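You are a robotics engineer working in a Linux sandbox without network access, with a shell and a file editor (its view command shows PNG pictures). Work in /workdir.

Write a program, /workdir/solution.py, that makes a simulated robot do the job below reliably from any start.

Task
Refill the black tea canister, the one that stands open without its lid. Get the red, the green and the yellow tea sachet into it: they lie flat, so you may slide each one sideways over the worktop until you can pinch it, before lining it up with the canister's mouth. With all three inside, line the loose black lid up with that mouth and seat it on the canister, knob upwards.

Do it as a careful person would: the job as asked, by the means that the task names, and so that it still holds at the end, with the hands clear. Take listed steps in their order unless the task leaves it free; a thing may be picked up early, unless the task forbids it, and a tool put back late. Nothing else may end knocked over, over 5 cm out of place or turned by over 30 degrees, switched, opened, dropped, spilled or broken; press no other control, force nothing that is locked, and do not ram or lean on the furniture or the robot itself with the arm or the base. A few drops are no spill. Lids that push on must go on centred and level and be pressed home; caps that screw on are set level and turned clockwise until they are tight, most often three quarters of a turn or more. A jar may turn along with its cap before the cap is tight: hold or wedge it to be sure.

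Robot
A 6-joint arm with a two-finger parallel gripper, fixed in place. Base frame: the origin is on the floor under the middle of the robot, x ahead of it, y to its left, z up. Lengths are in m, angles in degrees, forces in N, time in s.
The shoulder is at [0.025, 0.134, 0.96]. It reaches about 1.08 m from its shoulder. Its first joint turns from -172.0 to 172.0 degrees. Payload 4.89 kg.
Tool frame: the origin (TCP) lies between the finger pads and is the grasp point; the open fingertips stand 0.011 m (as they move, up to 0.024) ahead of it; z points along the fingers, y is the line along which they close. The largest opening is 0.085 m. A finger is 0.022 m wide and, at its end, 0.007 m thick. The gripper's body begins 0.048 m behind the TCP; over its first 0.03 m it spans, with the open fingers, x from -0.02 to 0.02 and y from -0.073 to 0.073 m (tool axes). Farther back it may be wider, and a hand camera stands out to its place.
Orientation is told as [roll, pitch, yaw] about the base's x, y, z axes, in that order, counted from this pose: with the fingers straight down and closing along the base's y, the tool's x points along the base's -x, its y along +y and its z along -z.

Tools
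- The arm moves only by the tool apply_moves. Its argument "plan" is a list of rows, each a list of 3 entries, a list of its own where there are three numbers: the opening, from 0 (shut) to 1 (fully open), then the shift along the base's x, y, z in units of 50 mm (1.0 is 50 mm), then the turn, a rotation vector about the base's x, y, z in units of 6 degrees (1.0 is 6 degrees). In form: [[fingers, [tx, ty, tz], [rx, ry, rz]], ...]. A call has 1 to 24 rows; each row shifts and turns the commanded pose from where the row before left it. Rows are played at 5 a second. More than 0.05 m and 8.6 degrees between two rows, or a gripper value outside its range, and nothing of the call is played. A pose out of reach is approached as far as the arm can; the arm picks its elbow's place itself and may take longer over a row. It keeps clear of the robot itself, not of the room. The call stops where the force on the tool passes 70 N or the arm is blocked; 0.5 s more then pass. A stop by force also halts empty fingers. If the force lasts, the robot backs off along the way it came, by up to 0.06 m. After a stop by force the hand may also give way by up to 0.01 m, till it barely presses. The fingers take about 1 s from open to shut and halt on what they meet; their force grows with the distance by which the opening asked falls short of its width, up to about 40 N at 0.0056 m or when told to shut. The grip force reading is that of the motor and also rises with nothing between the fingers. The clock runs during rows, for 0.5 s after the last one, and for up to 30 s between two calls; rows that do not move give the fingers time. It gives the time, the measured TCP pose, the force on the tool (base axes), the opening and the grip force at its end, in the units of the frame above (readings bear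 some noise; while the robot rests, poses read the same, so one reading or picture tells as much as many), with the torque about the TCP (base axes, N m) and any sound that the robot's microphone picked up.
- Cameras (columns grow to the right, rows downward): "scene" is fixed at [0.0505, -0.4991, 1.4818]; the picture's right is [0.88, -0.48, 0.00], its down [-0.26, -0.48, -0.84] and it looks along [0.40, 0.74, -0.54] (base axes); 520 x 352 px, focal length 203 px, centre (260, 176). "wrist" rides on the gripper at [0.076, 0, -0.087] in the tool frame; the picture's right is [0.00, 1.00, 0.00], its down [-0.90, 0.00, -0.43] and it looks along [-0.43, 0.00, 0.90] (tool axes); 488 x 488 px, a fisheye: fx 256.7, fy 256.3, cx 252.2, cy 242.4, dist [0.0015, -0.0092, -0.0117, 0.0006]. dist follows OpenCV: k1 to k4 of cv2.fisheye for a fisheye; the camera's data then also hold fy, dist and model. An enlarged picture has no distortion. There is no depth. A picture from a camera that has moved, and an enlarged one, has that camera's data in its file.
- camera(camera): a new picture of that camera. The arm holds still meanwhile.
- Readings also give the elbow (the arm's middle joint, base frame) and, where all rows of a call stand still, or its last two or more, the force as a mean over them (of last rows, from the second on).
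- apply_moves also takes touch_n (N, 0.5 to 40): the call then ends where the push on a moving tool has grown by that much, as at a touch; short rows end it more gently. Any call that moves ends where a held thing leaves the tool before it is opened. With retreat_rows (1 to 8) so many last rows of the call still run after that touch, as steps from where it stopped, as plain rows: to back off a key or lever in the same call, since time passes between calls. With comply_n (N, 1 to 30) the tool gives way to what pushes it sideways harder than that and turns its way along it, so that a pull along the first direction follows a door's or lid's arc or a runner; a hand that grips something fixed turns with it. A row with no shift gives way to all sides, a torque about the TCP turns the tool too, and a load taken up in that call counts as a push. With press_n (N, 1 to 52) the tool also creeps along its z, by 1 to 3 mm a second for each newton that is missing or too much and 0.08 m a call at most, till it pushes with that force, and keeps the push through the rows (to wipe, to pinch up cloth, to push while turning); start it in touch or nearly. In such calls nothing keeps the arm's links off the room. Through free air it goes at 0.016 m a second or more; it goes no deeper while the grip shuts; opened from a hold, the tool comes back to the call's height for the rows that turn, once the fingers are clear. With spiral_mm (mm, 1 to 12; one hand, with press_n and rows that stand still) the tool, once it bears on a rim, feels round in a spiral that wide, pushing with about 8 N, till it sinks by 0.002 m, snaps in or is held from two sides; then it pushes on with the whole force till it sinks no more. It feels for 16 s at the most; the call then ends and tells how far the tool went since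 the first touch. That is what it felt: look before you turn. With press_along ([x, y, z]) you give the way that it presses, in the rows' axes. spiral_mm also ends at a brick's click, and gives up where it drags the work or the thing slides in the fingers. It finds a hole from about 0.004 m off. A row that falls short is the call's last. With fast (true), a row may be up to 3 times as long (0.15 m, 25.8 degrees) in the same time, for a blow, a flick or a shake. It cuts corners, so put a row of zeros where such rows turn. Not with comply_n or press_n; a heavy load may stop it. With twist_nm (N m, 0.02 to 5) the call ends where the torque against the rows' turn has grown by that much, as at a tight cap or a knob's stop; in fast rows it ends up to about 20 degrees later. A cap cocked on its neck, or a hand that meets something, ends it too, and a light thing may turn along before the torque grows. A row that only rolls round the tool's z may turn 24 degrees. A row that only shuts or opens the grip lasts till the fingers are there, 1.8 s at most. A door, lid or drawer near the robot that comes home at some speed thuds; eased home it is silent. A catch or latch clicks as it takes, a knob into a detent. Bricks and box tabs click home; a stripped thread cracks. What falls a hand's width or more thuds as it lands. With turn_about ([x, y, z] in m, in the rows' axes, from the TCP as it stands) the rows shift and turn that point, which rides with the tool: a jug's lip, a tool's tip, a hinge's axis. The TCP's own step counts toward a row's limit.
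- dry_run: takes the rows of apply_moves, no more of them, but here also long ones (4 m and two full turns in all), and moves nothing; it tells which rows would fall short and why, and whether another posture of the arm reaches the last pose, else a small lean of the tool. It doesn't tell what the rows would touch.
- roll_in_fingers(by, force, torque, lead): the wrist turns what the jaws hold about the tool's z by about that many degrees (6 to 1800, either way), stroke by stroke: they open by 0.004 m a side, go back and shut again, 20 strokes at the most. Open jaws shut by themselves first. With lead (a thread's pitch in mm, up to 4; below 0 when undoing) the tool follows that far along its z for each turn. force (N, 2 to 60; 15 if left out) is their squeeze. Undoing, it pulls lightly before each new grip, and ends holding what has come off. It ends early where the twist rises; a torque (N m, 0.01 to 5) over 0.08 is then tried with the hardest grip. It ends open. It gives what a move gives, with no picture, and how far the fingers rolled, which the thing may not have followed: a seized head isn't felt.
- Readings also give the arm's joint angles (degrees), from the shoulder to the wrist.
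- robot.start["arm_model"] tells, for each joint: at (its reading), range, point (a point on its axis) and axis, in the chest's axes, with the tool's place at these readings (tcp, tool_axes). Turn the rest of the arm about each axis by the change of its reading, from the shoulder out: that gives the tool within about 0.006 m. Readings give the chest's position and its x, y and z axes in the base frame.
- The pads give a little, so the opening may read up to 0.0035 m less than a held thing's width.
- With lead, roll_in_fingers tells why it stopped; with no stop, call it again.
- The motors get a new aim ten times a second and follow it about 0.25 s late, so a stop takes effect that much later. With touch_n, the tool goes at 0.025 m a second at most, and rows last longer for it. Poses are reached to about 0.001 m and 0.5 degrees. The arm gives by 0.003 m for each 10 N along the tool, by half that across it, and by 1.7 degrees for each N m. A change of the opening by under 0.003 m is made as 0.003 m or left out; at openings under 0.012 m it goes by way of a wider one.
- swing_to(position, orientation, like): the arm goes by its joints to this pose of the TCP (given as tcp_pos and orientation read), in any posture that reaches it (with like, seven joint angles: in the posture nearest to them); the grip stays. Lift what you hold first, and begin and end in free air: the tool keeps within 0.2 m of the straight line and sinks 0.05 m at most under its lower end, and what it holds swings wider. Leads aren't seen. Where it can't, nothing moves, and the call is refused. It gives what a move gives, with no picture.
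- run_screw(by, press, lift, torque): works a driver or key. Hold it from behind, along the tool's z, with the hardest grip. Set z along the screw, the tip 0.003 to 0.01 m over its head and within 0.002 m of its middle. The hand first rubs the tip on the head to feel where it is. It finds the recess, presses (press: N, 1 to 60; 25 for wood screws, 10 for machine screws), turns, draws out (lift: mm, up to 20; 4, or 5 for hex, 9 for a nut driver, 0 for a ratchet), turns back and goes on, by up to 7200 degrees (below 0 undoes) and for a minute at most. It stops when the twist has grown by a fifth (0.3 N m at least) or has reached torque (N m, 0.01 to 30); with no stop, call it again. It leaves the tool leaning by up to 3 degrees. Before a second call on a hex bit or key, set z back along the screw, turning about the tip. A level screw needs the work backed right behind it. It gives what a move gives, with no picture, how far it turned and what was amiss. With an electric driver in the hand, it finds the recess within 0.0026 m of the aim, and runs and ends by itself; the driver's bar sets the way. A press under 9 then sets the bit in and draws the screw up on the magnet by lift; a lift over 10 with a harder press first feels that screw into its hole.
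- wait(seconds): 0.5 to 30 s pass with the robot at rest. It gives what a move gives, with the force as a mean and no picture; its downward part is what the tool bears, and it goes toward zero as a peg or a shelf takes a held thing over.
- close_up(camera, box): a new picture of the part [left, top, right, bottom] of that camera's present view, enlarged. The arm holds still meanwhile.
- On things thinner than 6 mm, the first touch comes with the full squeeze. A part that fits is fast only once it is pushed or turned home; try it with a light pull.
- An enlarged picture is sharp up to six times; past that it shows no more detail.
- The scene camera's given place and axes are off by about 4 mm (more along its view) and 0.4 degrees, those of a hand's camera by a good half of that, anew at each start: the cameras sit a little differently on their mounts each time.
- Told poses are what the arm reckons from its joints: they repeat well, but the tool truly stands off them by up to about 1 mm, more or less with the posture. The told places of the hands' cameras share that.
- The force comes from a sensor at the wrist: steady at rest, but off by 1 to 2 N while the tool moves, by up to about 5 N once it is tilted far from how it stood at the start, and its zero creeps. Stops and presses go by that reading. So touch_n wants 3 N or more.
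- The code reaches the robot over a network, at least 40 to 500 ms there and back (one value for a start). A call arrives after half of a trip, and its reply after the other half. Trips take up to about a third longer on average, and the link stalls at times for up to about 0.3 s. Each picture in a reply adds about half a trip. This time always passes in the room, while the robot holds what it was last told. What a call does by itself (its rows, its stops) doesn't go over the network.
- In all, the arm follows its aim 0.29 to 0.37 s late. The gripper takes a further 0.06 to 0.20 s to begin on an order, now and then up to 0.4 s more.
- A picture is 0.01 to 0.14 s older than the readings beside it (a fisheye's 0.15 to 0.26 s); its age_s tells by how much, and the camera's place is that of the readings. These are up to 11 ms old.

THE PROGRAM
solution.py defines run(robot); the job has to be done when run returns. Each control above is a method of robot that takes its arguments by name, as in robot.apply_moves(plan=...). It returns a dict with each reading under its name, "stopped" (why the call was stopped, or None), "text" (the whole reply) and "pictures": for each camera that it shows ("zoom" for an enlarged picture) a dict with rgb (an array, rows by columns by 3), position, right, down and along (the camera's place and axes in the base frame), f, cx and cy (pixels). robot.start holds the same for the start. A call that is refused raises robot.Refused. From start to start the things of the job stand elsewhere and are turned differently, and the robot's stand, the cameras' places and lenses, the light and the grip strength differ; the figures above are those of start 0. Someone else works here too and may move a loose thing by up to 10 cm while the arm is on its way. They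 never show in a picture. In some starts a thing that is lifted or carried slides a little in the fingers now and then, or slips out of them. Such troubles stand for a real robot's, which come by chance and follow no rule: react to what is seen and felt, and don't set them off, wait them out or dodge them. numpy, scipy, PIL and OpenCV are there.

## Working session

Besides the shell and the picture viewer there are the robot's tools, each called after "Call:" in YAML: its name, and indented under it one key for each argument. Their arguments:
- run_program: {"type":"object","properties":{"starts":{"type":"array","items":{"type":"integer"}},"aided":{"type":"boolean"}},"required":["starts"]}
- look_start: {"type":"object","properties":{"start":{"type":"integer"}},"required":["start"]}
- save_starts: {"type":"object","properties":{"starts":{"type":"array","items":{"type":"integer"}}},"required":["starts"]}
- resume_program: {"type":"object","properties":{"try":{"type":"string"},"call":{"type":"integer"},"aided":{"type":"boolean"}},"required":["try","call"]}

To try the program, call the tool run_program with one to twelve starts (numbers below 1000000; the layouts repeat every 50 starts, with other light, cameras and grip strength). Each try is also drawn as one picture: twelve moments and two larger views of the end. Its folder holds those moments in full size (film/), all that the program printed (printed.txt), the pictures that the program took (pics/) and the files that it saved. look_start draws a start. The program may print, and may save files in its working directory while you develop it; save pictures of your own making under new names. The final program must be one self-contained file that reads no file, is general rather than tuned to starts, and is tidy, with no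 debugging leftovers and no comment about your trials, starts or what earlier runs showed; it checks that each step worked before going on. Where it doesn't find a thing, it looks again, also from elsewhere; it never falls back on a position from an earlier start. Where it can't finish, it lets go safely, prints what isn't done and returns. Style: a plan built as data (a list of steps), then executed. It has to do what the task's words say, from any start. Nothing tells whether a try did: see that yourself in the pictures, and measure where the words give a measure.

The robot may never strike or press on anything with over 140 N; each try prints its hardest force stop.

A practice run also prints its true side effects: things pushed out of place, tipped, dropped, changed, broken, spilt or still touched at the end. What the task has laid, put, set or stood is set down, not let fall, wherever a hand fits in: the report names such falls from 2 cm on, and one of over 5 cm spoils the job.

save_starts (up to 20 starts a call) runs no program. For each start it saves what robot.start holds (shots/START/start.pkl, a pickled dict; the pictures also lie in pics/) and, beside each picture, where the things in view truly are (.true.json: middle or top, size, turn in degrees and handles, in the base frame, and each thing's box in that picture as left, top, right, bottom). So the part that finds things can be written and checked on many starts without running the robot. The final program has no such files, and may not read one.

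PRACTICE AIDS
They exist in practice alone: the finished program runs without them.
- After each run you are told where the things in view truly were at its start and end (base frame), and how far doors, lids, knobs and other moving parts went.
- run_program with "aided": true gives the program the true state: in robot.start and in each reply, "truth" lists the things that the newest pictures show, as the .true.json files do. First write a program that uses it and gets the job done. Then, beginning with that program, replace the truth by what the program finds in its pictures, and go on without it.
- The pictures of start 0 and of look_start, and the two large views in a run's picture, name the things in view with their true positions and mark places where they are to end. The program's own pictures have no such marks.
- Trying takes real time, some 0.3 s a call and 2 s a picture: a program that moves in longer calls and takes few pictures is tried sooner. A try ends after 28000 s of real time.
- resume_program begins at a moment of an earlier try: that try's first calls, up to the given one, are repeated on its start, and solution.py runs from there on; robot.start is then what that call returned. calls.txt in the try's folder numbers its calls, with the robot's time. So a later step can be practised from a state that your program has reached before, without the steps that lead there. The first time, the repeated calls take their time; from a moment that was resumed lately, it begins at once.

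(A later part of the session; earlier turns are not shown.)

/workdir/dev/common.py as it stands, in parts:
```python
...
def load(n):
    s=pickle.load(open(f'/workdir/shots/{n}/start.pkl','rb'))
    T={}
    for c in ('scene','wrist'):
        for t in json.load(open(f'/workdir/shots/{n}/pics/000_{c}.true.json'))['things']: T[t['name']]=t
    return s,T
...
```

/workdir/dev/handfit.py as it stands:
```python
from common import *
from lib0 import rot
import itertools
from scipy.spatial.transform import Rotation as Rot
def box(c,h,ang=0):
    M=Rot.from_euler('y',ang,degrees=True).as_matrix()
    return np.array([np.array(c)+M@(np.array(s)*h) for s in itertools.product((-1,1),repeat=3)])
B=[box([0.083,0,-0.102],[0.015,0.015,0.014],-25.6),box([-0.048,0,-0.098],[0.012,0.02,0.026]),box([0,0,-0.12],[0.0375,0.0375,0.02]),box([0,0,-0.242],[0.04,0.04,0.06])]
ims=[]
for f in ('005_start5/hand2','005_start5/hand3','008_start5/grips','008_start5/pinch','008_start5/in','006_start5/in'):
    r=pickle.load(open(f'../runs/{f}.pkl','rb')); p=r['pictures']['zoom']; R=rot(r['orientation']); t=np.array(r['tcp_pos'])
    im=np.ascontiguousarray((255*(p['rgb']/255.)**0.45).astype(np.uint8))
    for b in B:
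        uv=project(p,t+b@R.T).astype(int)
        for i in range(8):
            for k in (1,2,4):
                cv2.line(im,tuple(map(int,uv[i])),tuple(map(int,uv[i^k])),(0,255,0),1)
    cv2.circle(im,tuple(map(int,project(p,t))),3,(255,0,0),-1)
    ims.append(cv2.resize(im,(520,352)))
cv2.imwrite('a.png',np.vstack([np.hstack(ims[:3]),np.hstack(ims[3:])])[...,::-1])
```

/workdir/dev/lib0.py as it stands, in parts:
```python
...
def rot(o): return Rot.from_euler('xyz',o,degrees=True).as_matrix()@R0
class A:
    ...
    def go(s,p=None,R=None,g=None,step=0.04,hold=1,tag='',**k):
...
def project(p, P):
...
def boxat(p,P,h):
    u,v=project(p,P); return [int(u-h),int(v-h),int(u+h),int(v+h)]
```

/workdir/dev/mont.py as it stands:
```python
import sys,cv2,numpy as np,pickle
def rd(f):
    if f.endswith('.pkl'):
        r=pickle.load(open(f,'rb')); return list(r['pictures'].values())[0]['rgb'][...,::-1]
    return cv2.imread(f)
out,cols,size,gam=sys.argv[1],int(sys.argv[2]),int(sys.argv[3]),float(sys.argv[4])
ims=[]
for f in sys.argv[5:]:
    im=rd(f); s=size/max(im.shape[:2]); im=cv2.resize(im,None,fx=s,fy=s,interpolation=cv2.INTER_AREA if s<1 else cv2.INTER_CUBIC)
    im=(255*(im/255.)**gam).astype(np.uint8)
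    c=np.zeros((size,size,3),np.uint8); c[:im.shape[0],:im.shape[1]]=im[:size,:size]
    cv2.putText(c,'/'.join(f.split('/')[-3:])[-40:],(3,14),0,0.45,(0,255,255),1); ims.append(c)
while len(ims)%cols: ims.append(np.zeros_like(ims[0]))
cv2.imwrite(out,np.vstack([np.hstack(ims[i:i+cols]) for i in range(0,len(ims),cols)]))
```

View /workdir/dev/a.png

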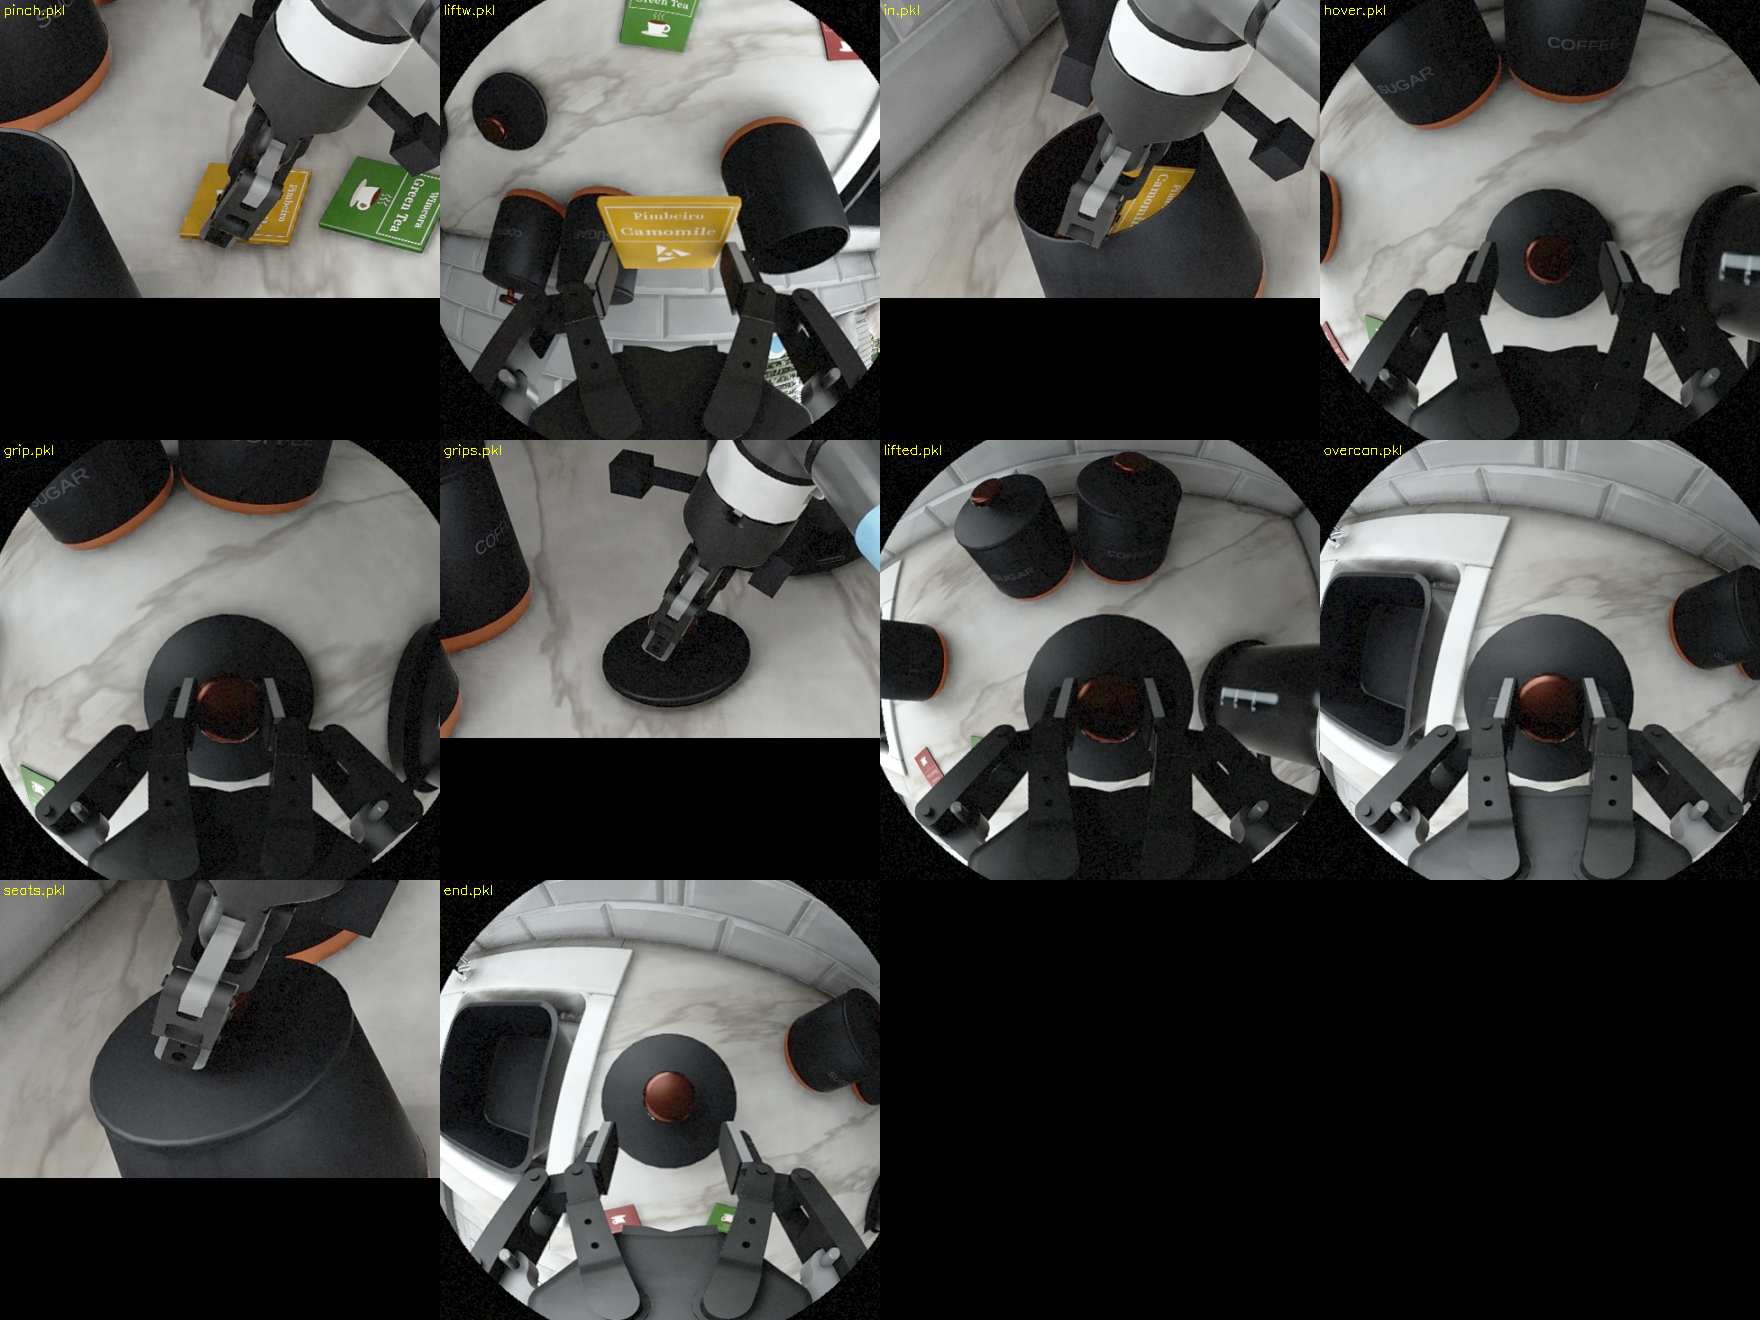

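```bash
cd /workdir/dev; python3 - <<'E'
s=open('handfit.py').read()
s=s.replace("for f in ('005_start5/hand2','005_start5/hand3','008_start5/grips','008_start5/pinch','008_start5/in','006_start5/in'):",
"for f,t,o in (('005_start5/hand2',[0.6819, 0.2904, 0.9423],[0.3, 0.1, 63.2]),('005_start5/hand3',[0.6826, 0.2909, 1.1123],[-0.1, -0.1, 63.2]),('008_start5/grips',[0.8783, 0.2314, 0.9571],[-0.3, 29.7, -140.1]),('008_start5/pinch',[0.7356, 0.3669, 0.9323],[-0.2, -30.0, 50.0]),('008_start5/in',[0.6835, 0.5204, 1.0388],[-0.1, -30.0, 49.9]),('005_start5/hand',[0.3882, 0.0003, 1.3441],[0,0,0])):")
s=s.replace("R=rot(r['orientation']); t=np.array(r['tcp_pos'])","R=rot(o); t=np.array(t)")
open('handfit.py','w').write(s)
E
python3 handfit.py; python3 -c "
import pickle; print(pickle.load(open('../runs/008_start5/end.pkl','rb')).keys())"
```

```text
dict_keys(['stopped', 'text', 'taken', 'truth', 'pictures'])
```

View /workdir/dev/a.png

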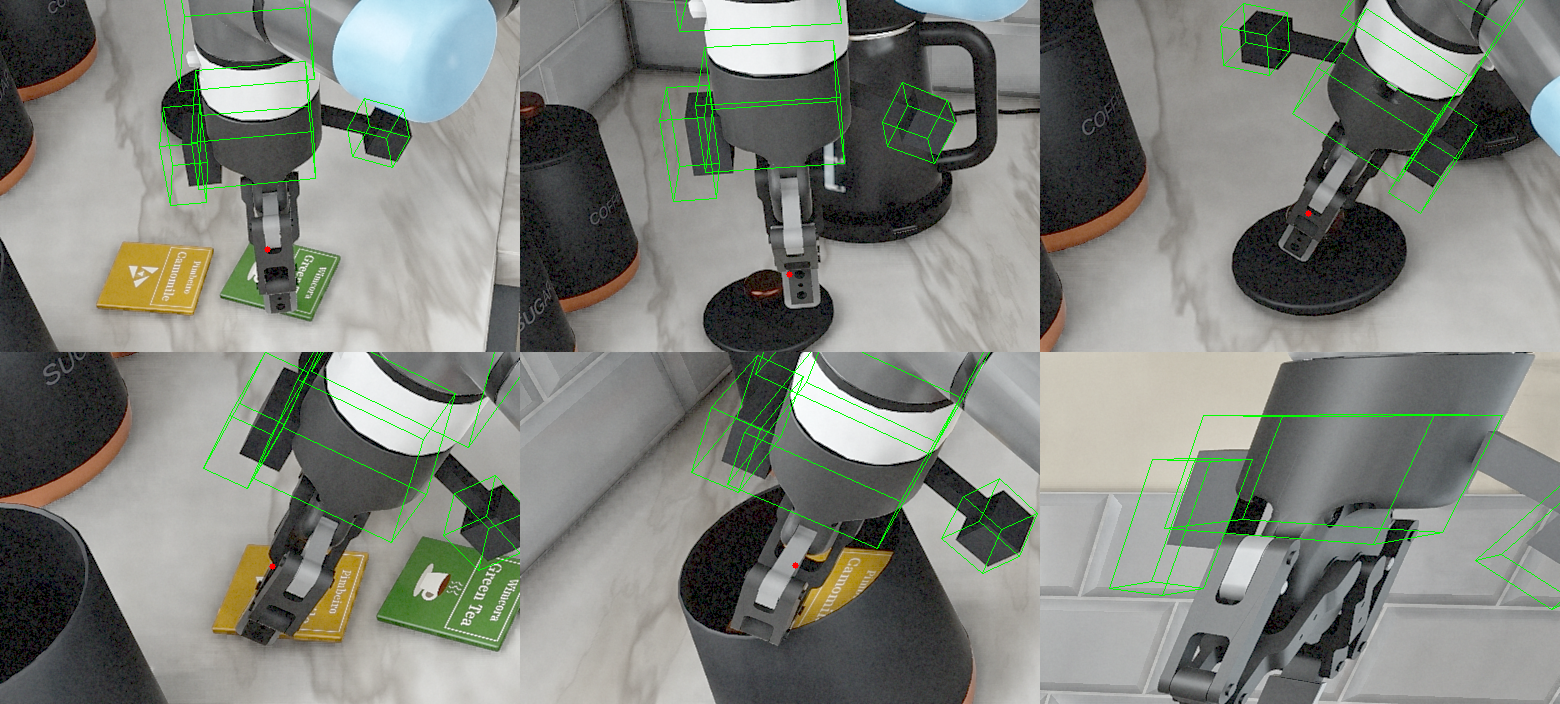

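```bash
cd /workdir/dev; mkdir -p src; cat > src/10_head.py <<'E'
"""Refill the open tea canister with the three sachets and seat its lid.

A pose is [x, y, z, yaw, pitch] in metres and degrees: the fingers always close along a level
line. With a positive pitch the hand camera rides on top and looks straight down.
"""
from collections import namedtuple
from itertools import product

import cv2
import numpy as np
from scipy.optimize import least_squares
from scipy.spatial.transform import Rotation

# Sizes of the things (m). Profiles are (radius, height over the foot).
SACHET = np.array([0.062, 0.072, 0.005])
CANISTER = ((0.0685, 0.015), (0.056, 0.145))
CANISTER_FOOT, MOUTH, CANISTER_HEIGHT = 0.070, 0.0535, 0.145
LID = ((0.059, 0.0105),)
LID_PLUG, LID_DOME, LID_HEIGHT = 0.008, 0.021, 0.048
KNOB_RADIUS, KNOB_HEIGHT = 0.019, 0.0415
KETTLE = ((0.088, 0.02), (0.062, 0.21))
KETTLE_ROOM, KETTLE_HEIGHT = 0.112, 0.235
COLOURS = ("red", "green", "yellow")
HUES = {"red": (352, 17), "green": (112, 38), "yellow": (44, 12), "copper": (20, 14)}

# The fitted kitchen, as boxes (low, high) in (depth, right, up) from the worktop's inner corner.
TOP = 0.91
DEPTH = 0.61
CUPBOARD = ((0.305, -0.15, 1.355), (1.0, 1.0, 3.0))
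SINK = ((0.05, -1.5, 0.0), (0.56, -0.36, TOP + 0.006))

# The arm and the hand.
AXIS, SHOULDER_SIDE, UPPER_ARM, FOREARM = np.array([0.06, 0.0, 0.96]), 0.1335, 0.425, 0.392
WRIST, HAND_LENGTH, REACH, ROLL_LIMIT = 0.0997, 0.242, 0.803, 169
WIDEST, PAD_HALF = 0.085, 0.011
EYE = np.array([0.076, 0.0, -0.087])
EYE_AXES = np.array([[0.0, -0.9006, -0.4346], [1.0, 0.0, 0.0], [0.0, -0.4346, 0.9006]])
TRAVEL = TOP + CANISTER_HEIGHT + 0.03
UP = np.array([0.0, 0.0, 1.0])


class Setback(Exception):
    """A step did not work out; the message tells what was seen or felt."""


E
cat > src/20_geom.py <<'E'
# ---------------------------------------------------------------- geometry of the arm

def heading(degrees):
    """Level unit vectors at these headings."""
    a = np.radians(degrees)
    return np.stack([np.cos(a), np.sin(a), np.zeros_like(a)], -1)


def unit(v):
    return v / np.linalg.norm(v, axis=-1, keepdims=True)


def wrap(degrees, period=360.0):
    return (degrees + period / 2) % period - period / 2


def tool_axes(pose):
    """The tool's x, y and z as matrix columns, for one pose or many."""
    ahead, pitch = heading(pose[..., 3]), np.radians(pose[..., 4:5])
    return np.stack([np.sin(pitch) * UP - np.cos(pitch) * ahead, heading(pose[..., 3] + 90),
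                     -np.cos(pitch) * UP - np.sin(pitch) * ahead], -1)


def pose_with(point, at, yaw, pitch):
    """The pose that brings a point of the tool frame to a place in the room."""
    pose = np.array([0.0, 0.0, 0.0, yaw, pitch])
    pose[:3] = at - tool_axes(pose) @ point
    return pose


def shifted(pose, shift):
    return pose + np.append(shift, (0.0, 0.0))


def between(a, b, step, turn):
    """Poses from a to b, at most this step and this turn apart."""
    count = max(np.linalg.norm(b[:3] - a[:3]) / step, np.linalg.norm(b[3:] - a[3:]) / turn, 1)
    return np.linspace(a, b, int(np.ceil(count)) + 1)


def fingertip(opening):
    """How far the fingertips stand ahead of the TCP; they swing forward as they close."""
    return np.sqrt(0.0572 ** 2 - (opening / 2 - 0.0055) ** 2) - 0.0327


def finger_balls(opening, side):
    """Balls (x, y, z, radius) in the tool frame that cover one finger and its links."""
    face, tip = opening / 2, fingertip(opening)
    balls = []
    for back, thick, half, radius in ((0.002, 0.0075, 0.011, 0.002), (0.009, 0.008, 0.011, 0.003),
                                      (0.018, 0.009, 0.011, 0.004), (0.028, 0.0135, 0.0125, 0.005),
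                                      (0.037, 0.019, 0.0135, 0.005), (0.045, 0.027, 0.0135, 0.005),
                                      (0.052, 0.031, 0.0135, 0.006)):
        balls += [(x * (half - radius), face + thick - radius, tip - back, radius) for x in (-1, 0, 1)]
    for share in (0.0, 0.35, 0.7, 1.0):
        outer = np.array([face + 0.0255, tip - 0.051]) * (1 - share) + share * np.array([0.061, -0.088])
        inner = np.array([face + 0.0075, tip - 0.0445]) * (1 - share) + share * np.array([0.0132, -0.0775])
        balls += [(0.0, *outer, 0.008), (0.0135, *inner, 0.006), (-0.0135, *inner, 0.006)]
    return np.array(balls) * (1, side, 1, 1)


def hand_balls(opening):
    """Balls that cover the fingers, the gripper's body, its camera and the box on its back."""
    body = [(0, 0, -0.125, 0.041), (0, 0, -0.165, 0.044), (0, 0, -0.205, 0.046), (0, 0, -0.242, 0.05),
            (0, 0, -0.268, 0.048), (0, 0.016, -0.092, 0.03), (0, -0.016, -0.092, 0.03),
            (0.083, 0, -0.102, 0.023), (0.055, 0, -0.114, 0.012)]
    body += [(-0.042, y, z, 0.015) for y in (-0.016, 0.016) for z in (-0.094, -0.114)]
    return np.vstack([finger_balls(opening, 1), finger_balls(opening, -1), body])


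def arm_posture(poses):
    """For each pose: the stretch from shoulder to wrist, the last joint's angle, balls over the links."""
    axes = tool_axes(poses)
    along = axes[..., 2]
    centre = poses[:, :3] - HAND_LENGTH * along
    x, y = (centre - AXIS)[:, :2].T
    swing = np.degrees(np.arctan2(y, x) - np.arcsin(np.minimum(1, SHOULDER_SIDE / np.hypot(x, y))))
    out, side = heading(swing), heading(swing + 90)
    bend = unit(np.cross(along, side))
    wrist = centre - WRIST * bend
    far, high = ((wrist - AXIS) * out).sum(1), wrist[:, 2] - AXIS[2]
    stretch = np.hypot(far, high)
    rise = np.arctan2(high, far) + np.arccos(np.clip(
        (stretch ** 2 + UPPER_ARM ** 2 - FOREARM ** 2) / (2 * stretch * UPPER_ARM), -1, 1))
    elbow = AXIS + UPPER_ARM * (np.cos(rise)[:, None] * out + np.sin(rise)[:, None] * UP)
    closing = axes[..., 1]
    roll = np.degrees(np.arctan2(-(closing * bend).sum(1), (closing * np.cross(bend, along)).sum(1)))
    roll = swing - poses[:, 3] + wrap(roll - swing + poses[:, 3])
    knee = wrist - SHOULDER_SIDE * side
    links = [centre - 0.05 * bend, wrist, wrist - 0.03 * bend, wrist - 0.065 * side, knee, knee - 0.03 * side]
    links += [knee + share * (elbow - knee) for share in (0.15, 0.3, 0.5)]
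    return stretch, roll, np.stack(links, 1)


def box_gap(points, low, high):
    beyond = np.maximum(np.subtract(low, points), points - np.asarray(high))
    return np.linalg.norm(np.maximum(beyond, 0), axis=-1) + np.minimum(beyond.max(-1), 0)


def tower_gap(points, foot, wide, narrow, height, hollow=False):
    """Distance to an upright round thing that narrows from its foot to its top."""
    rise = points[..., 2] - foot[2]
    aside = np.hypot(points[..., 0] - foot[0], points[..., 1] - foot[1]) - np.interp(rise, (0, height), (wide, narrow))
    aside, above = np.abs(aside) if hollow else aside, rise - height
    return np.hypot(np.maximum(aside, 0), np.maximum(above, 0)) + np.minimum(np.maximum(aside, above), 0)


E
cat > hook.py <<'E'


class Recorder:
    def __init__(s, robot):
        import pickle
        s.r=robot; s.start=robot.start; s.Refused=robot.Refused; s.f=open('log.pkl','wb'); s.p=pickle
        s.p.dump(('start',{},robot.start),s.f); s.f.flush()
    def __getattr__(s, name):
        def call(**k):
            r=getattr(s.r,name)(**k); s.p.dump((name,k,r),s.f); s.f.flush(); return r
        return call
E
cat > t_ik.py <<'E'
exec(open('src/10_head.py').read()+open('src/20_geom.py').read())
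for p,q in (([0.8512,0.2258,1.0193,164.9,24.7],(68.1,-157.5)),([0.6803,0.5178,1.123,-121.7,29.6],(67.8,150.9)),([0.6819,0.5201,1.1199,45.2,0.2],(17.5,-14.8)),([0.7338,0.3659,1.1001,50,-29.8],(78.8,-33.2))):
    s,r,l=arm_posture(np.array([p])); print(s,np.degrees(np.arccos((s**2-.425**2-.392**2)/(2*.425*.392))),r,q)
print([ (w,round(fingertip(w),4)) for w in (0,0.038,0.062,0.0744,0.085)])
E
python3 t_ik.py
cat lib0.py - hook.py > ../solution.py <<'E'
def corner(p,z=0.875):
    g=np.log(cv2.GaussianBlur(p['rgb'].min(2).astype(np.float32),(0,0),0.8)+8)
    best=(-1,)
    a=np.arange(-0.3,1.0,0.004); N,T=np.meshgrid(a,a-0.2,indexing='ij')
    for th in np.radians(np.arange(42,48.1,0.5)):
        n=np.array([np.cos(th),np.sin(th)]); t=np.array([n[1],-n[0]])
        uv=project(p,np.stack([N*n[0]+T*t[0],N*n[1]+T*t[1],np.full_like(N,z)],-1)).astype(np.float32)
        I=cv2.remap(g,uv[...,0],uv[...,1],cv2.INTER_LINEAR)
        Gn=np.clip(np.roll(I,-1,0)-np.roll(I,1,0),-.8,.8); Gt=np.clip(np.roll(I,-1,1)-np.roll(I,1,1),-.8,.8)
        L=100
        S=cv2.blur(Gn,(L,1),anchor=(L-1,0))+cv2.blur(Gt,(1,L),anchor=(0,L-1)); S[:L]=0;S[:,:L]=0;S[-2:]=0;S[:,-2:]=0
        i,j=np.unravel_index(S.argmax(),S.shape)
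        if S[i,j]>best[0]: best=(S[i,j],np.degrees(th),N[i,j]*n+T[i,j]*t,n,t)
    return best
def run(robot):
    robot=Recorder(robot); a=A(robot); a.show=lambda t:None
    _,th,o,n,t=corner(robot.start['pictures']['wrist'])
    def eye(N,T,z,yaw,pitch):
        R=rot([0,pitch,yaw]); a.go(np.append(o+N*n+T*t,z)-R@[0.076,0,-0.087],R,hold=2)
        if a.last['stopped']: print(a.last['stopped'])
        return robot.camera(camera='wrist')
    eye(-0.2,-0.2,1.36,20,0)
    for v in ((0.0,0.14,1.30,60,-15),(0.10,-0.08,1.30,40,-10),(0.08,-0.36,1.30,5,-15)):
        r=eye(*v); robot.close_up(camera='wrist',box=[122,190,382,450])
    eye(0.0,-0.15,1.28,-115,25)
    r=eye(0.28,-0.05,1.25,-125,30)
    can=[x for x in r['truth'] if x['name']=='tea canister'][0]['centre']
    r=eye((can[:2]-o)@n,(can[:2]-o)@t,1.225,np.degrees(np.arctan2(can[1],can[0]-0.06))-165,35)
    robot.close_up(camera='wrist',box=boxat(r['pictures']['wrist'],np.array(can)+[0,0,0.07],115))
E
```

```text
[0.67798464] [67.89698393] [-202.63752584] (68.1, -157.5)
[0.67863939] [67.73203261] [209.10223509] (67.8, 150.9)
[0.80803432] [17.00605058] [14.75648362] (17.5, -14.8)
[0.6323646] [78.64620786] [33.25993751] (78.8, -33.2)
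[(0, np.float64(0.0242)), (0.038, np.float64(0.0229)), (0.062, np.float64(0.0185)), (0.0744, np.float64(0.0149)), (0.085, np.float64(0.0109))]
```

Call:
run_program:
  starts: [1,10,13,18]
  aided: true

```text
start 1: the program ran to its end; ended at 26 s after 18 calls; force stops 0; side effects: none; picture: runs/009_start1/film.png
truly, at the start (base frame, m): black tea sachet middle [0.471, 0.505, 0.912], turned -45.0 degrees; tea canister middle [0.694, 0.502, 0.982], turned 11.0 degrees; green tea sachet middle [0.551, 0.387, 0.912], turned 67.0 degrees; camomile sachet middle [0.809, 0.406, 0.912], turned -133.0 degrees; tea canister lid middle [0.897, 0.293, 0.934], turned -83.0 degrees
truly, at the end (base frame, m): black tea sachet middle [0.471, 0.505, 0.912], turned -45.0 degrees; tea canister middle [0.694, 0.502, 0.982], turned 11.0 degrees; green tea sachet middle [0.551, 0.387, 0.912], turned 67.0 degrees; camomile sachet middle [0.809, 0.406, 0.912], turned -133.0 degrees; tea canister lid middle [0.897, 0.293, 0.934], turned -83.0 degrees; sugar canister lid middle [0.99, 0.566, 1.071], turned -45.0 degrees; sugar canister middle [0.99, 0.566, 0.982], turned -45.0 degrees; coffee canister lid middle [1.103, 0.467, 1.071], turned -45.0 degrees; kettle switch middle [0.938, 0.183, 0.948], turned to 0.0 degrees (shut 0.0, open 14.0); coffee canister middle [1.103, 0.467, 0.982], turned -45.0 degrees
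truly, parts that move: kettle lid turns from 0 (shut) to 82 (open) degrees: -0 at the start, -0 to -0 on the way, -0 at the end; kettle switch turns from 0 (shut) to 14 (open) degrees: 0 at the start, 0 to 0 on the way, 0 at the end

start 10: the program ran to its end; ended at 24 s after 18 calls; force stops 0; side effects: none; picture: runs/009_start10/film.png
truly, at the start (base frame, m): black tea sachet middle [0.465, 0.47, 0.912], turned -179.0 degrees; tea canister middle [0.632, 0.4, 0.982], turned -45.0 degrees; green tea sachet middle [0.611, 0.242, 0.912], turned 149.0 degrees; camomile sachet middle [0.724, 0.49, 0.912], turned 129.0 degrees; tea canister lid middle [0.79, 0.263, 0.934], turned -66.0 degrees
truly, at the end (base frame, m): black tea sachet middle [0.465, 0.47, 0.912], turned -179.0 degrees; tea canister middle [0.632, 0.4, 0.982], turned -45.0 degrees; green tea sachet middle [0.611, 0.242, 0.912], turned 149.0 degrees; camomile sachet middle [0.724, 0.49, 0.912], turned 129.0 degrees; tea canister lid middle [0.79, 0.263, 0.934], turned -66.0 degrees; sugar canister lid middle [0.919, 0.495, 1.071], turned -45.0 degrees; sugar canister middle [0.919, 0.495, 0.982], turned -45.0 degrees; kettle switch middle [0.867, 0.113, 0.948], turned to 0.0 degrees (shut 0.0, open 14.0); coffee canister lid middle [1.032, 0.396, 1.071], turned -45.0 degrees; coffee canister middle [1.032, 0.396, 0.982], turned -45.0 degrees
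truly, parts that move: kettle lid turns from 0 (shut) to 82 (open) degrees: -0 at the start, -0 to -0 on the way, -0 at the end; kettle switch turns from 0 (shut) to 14 (open) degrees: 0 at the start, 0 to 0 on the way, 0 at the end

start 13: the program ran to its end; ended at 22 s after 18 calls; force stops 0; side effects: none; picture: runs/009_start13/film.png
truly, at the start (base frame, m): black tea sachet middle [0.687, 0.556, 0.912], turned -156.0 degrees; tea canister middle [0.725, 0.386, 0.982], turned -63.0 degrees; green tea sachet middle [0.528, 0.42, 0.912], turned 146.0 degrees; camomile sachet middle [0.826, 0.291, 0.912], turned -45.0 degrees; tea canister lid middle [0.941, 0.362, 0.934], turned -53.0 degrees
truly, at the end (base frame, m): black tea sachet middle [0.687, 0.556, 0.912], turned -156.0 degrees; tea canister middle [0.725, 0.386, 0.982], turned -63.0 degrees; green tea sachet middle [0.528, 0.42, 0.912], turned 146.0 degrees; camomile sachet middle [0.826, 0.291, 0.912], turned -45.0 degrees; tea canister lid middle [0.941, 0.362, 0.934], turned -53.0 degrees; sugar canister lid middle [1.025, 0.531, 1.071], turned -45.0 degrees; sugar canister middle [1.025, 0.531, 0.982], turned -45.0 degrees; kettle switch middle [0.973, 0.148, 0.948], turned to 0.0 degrees (shut 0.0, open 14.0); coffee canister lid middle [1.138, 0.432, 1.071], turned -45.0 degrees; kettle lid middle [1.078, 0.116, 1.125], turned to -0.0 degrees (shut 0.0, open 82.0)
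truly, parts that move: kettle lid turns from 0 (shut) to 82 (open) degrees: -0 at the start, -0 to -0 on the way, -0 at the end; kettle switch turns from 0 (shut) to 14 (open) degrees: 0 at the start, 0 to 0 on the way, 0 at the end

start 18: the program ran to its end; ended at 28 s after 18 calls; force stops 0; side effects: none; picture: runs/009_start18/film.png
truly, at the start (base frame, m): black tea sachet middle [0.578, 0.533, 0.912], turned 46.0 degrees; tea canister middle [0.512, 0.417, 0.982], turned -57.0 degrees; green tea sachet middle [0.622, 0.303, 0.912], turned 98.0 degrees; camomile sachet middle [0.858, 0.396, 0.912], turned 170.0 degrees; tea canister lid middle [0.768, 0.16, 0.934], turned 176.0 degrees
truly, at the end (base frame, m): black tea sachet middle [0.578, 0.533, 0.912], turned 46.0 degrees; tea canister middle [0.512, 0.417, 0.982], turned -57.0 degrees; green tea sachet middle [0.622, 0.303, 0.912], turned 98.0 degrees; camomile sachet middle [0.858, 0.396, 0.912], turned 170.0 degrees; tea canister lid middle [0.768, 0.16, 0.934], turned 176.0 degrees
truly, parts that move: kettle lid turns from 0 (shut) to 82 (open) degrees: -0 at the start, -0 to -0 on the way, -0 at the end; kettle switch turns from 0 (shut) to 14 (open) degrees: 0 at the start, 0 to 0 on the way, 0 at the end
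```

```bash
cd /workdir/dev; sed -i 's/np.arctan2(-(closing \* bend).sum(1)/np.arctan2((closing * bend).sum(1)/' src/20_geom.py; python3 t_ik.py; ls ../runs/009_start1/pics/*.png | tr '\n' ' '; F=""; for s in 1 10 13; do F="$F $(ls ../runs/009_start$s/pics/*wrist.png | tail -n +3) $(ls ../runs/009_start$s/pics/*zoom.png | sed -n 2p)"; done; python3 mont.py a.png 7 270 0.7 $F
```

```text
[0.67798464] [67.89698393] [-157.36247416] (68.1, -157.5)
[0.67863939] [67.73203261] [150.89776491] (67.8, 150.9)
[0.80803432] [17.00605058] [-14.75648362] (17.5, -14.8)
[0.6323646] [78.64620786] [-33.25993751] (78.8, -33.2)
[(0, np.float64(0.0242)), (0.038, np.float64(0.0229)), (0.062, np.float64(0.0185)), (0.0744, np.float64(0.0149)), (0.085, np.float64(0.0109))]
../runs/009_start1/pics/000_scene.png ../runs/009_start1/pics/000_wrist.png ../runs/009_start1/pics/002_wrist.png ../runs/009_start1/pics/005_wrist.png ../runs/009_start1/pics/006_zoom.png ../runs/009_start1/pics/008_wrist.png ../runs/009_start1/pics/009_zoom.png ../runs/009_start1/pics/012_wrist.png ../runs/009_start1/pics/013_zoom.png ../runs/009_start1/pics/016_wrist.png ../runs/009_start1/pics/018_wrist.png ../runs/009_start1/pics/021_wrist.png ../runs/009_start1/pics/022_zoom.png 
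```

View /workdir/dev/a.png

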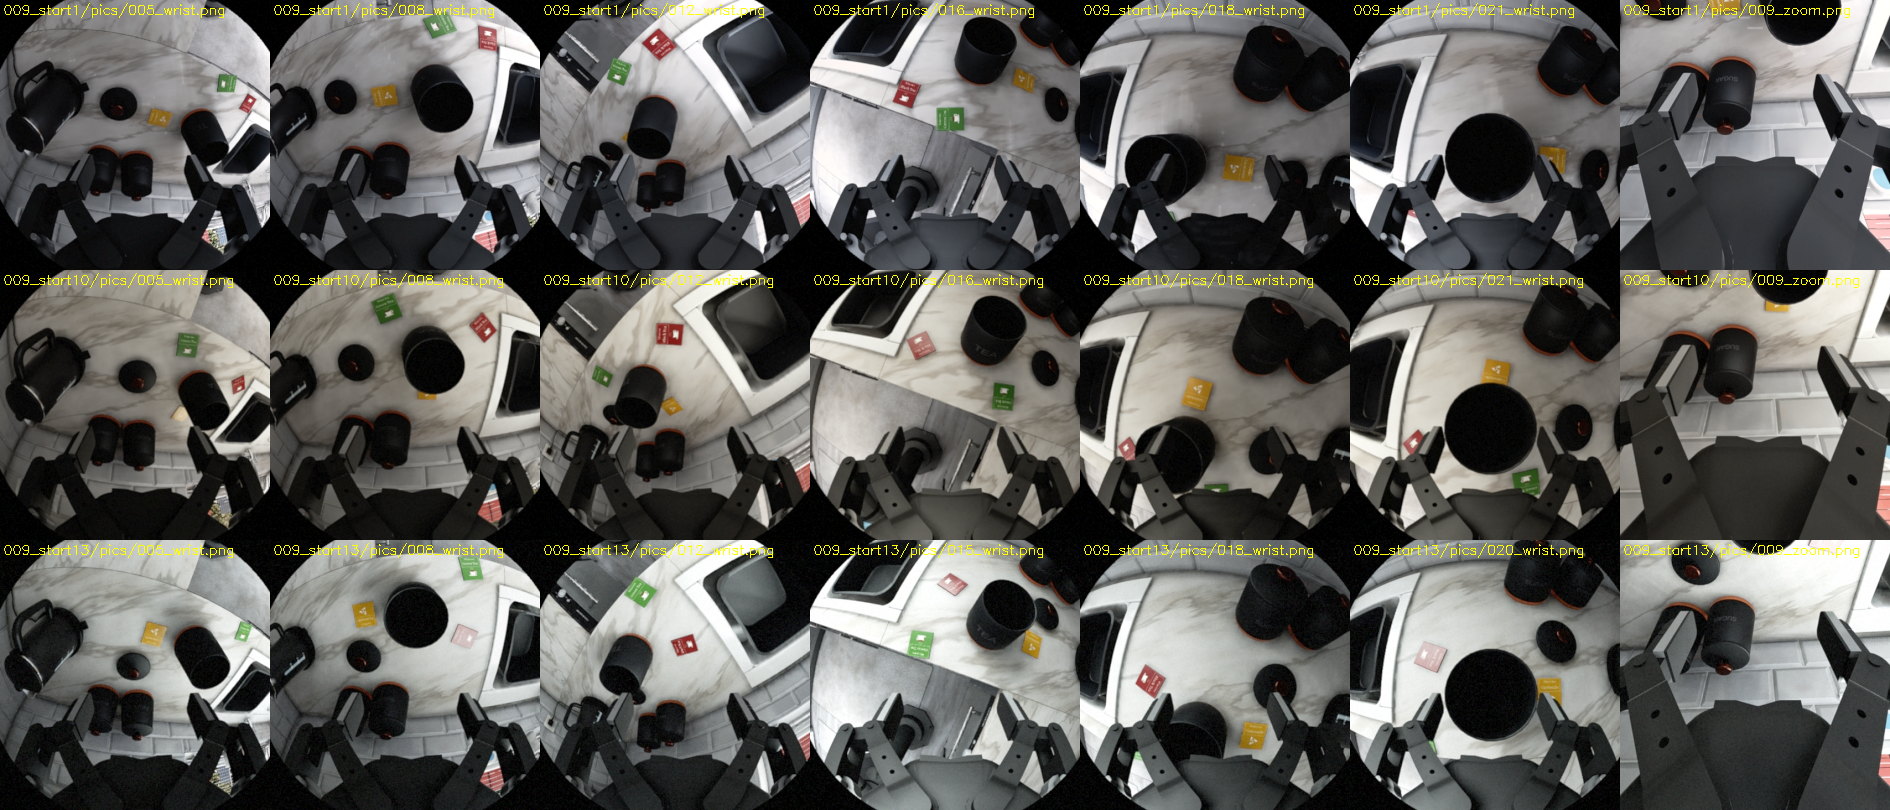

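```bash
cd /workdir; python3 - <<'E'
s=open('solution.py').read()
s=s.replace("    for v in ((0.0,0.14","    eye(-0.16,0.08,1.12,-45,0); robot.close_up(camera='wrist',box=[132,190,372,430])\n    for v in ((0.0,0.14")
s=s.replace("r=eye(*v); robot.close_up(camera='wrist',box=[122,190,382,450])","r=eye(*v)")
s=s.replace("    eye(0.0,-0.15,1.28,-115,25)\n","    a.go([0.45,0.3,1.2],rot([0,0,-100]))\n")
open('solution.py','w').write(s)
E
```

```text
(no output)
```

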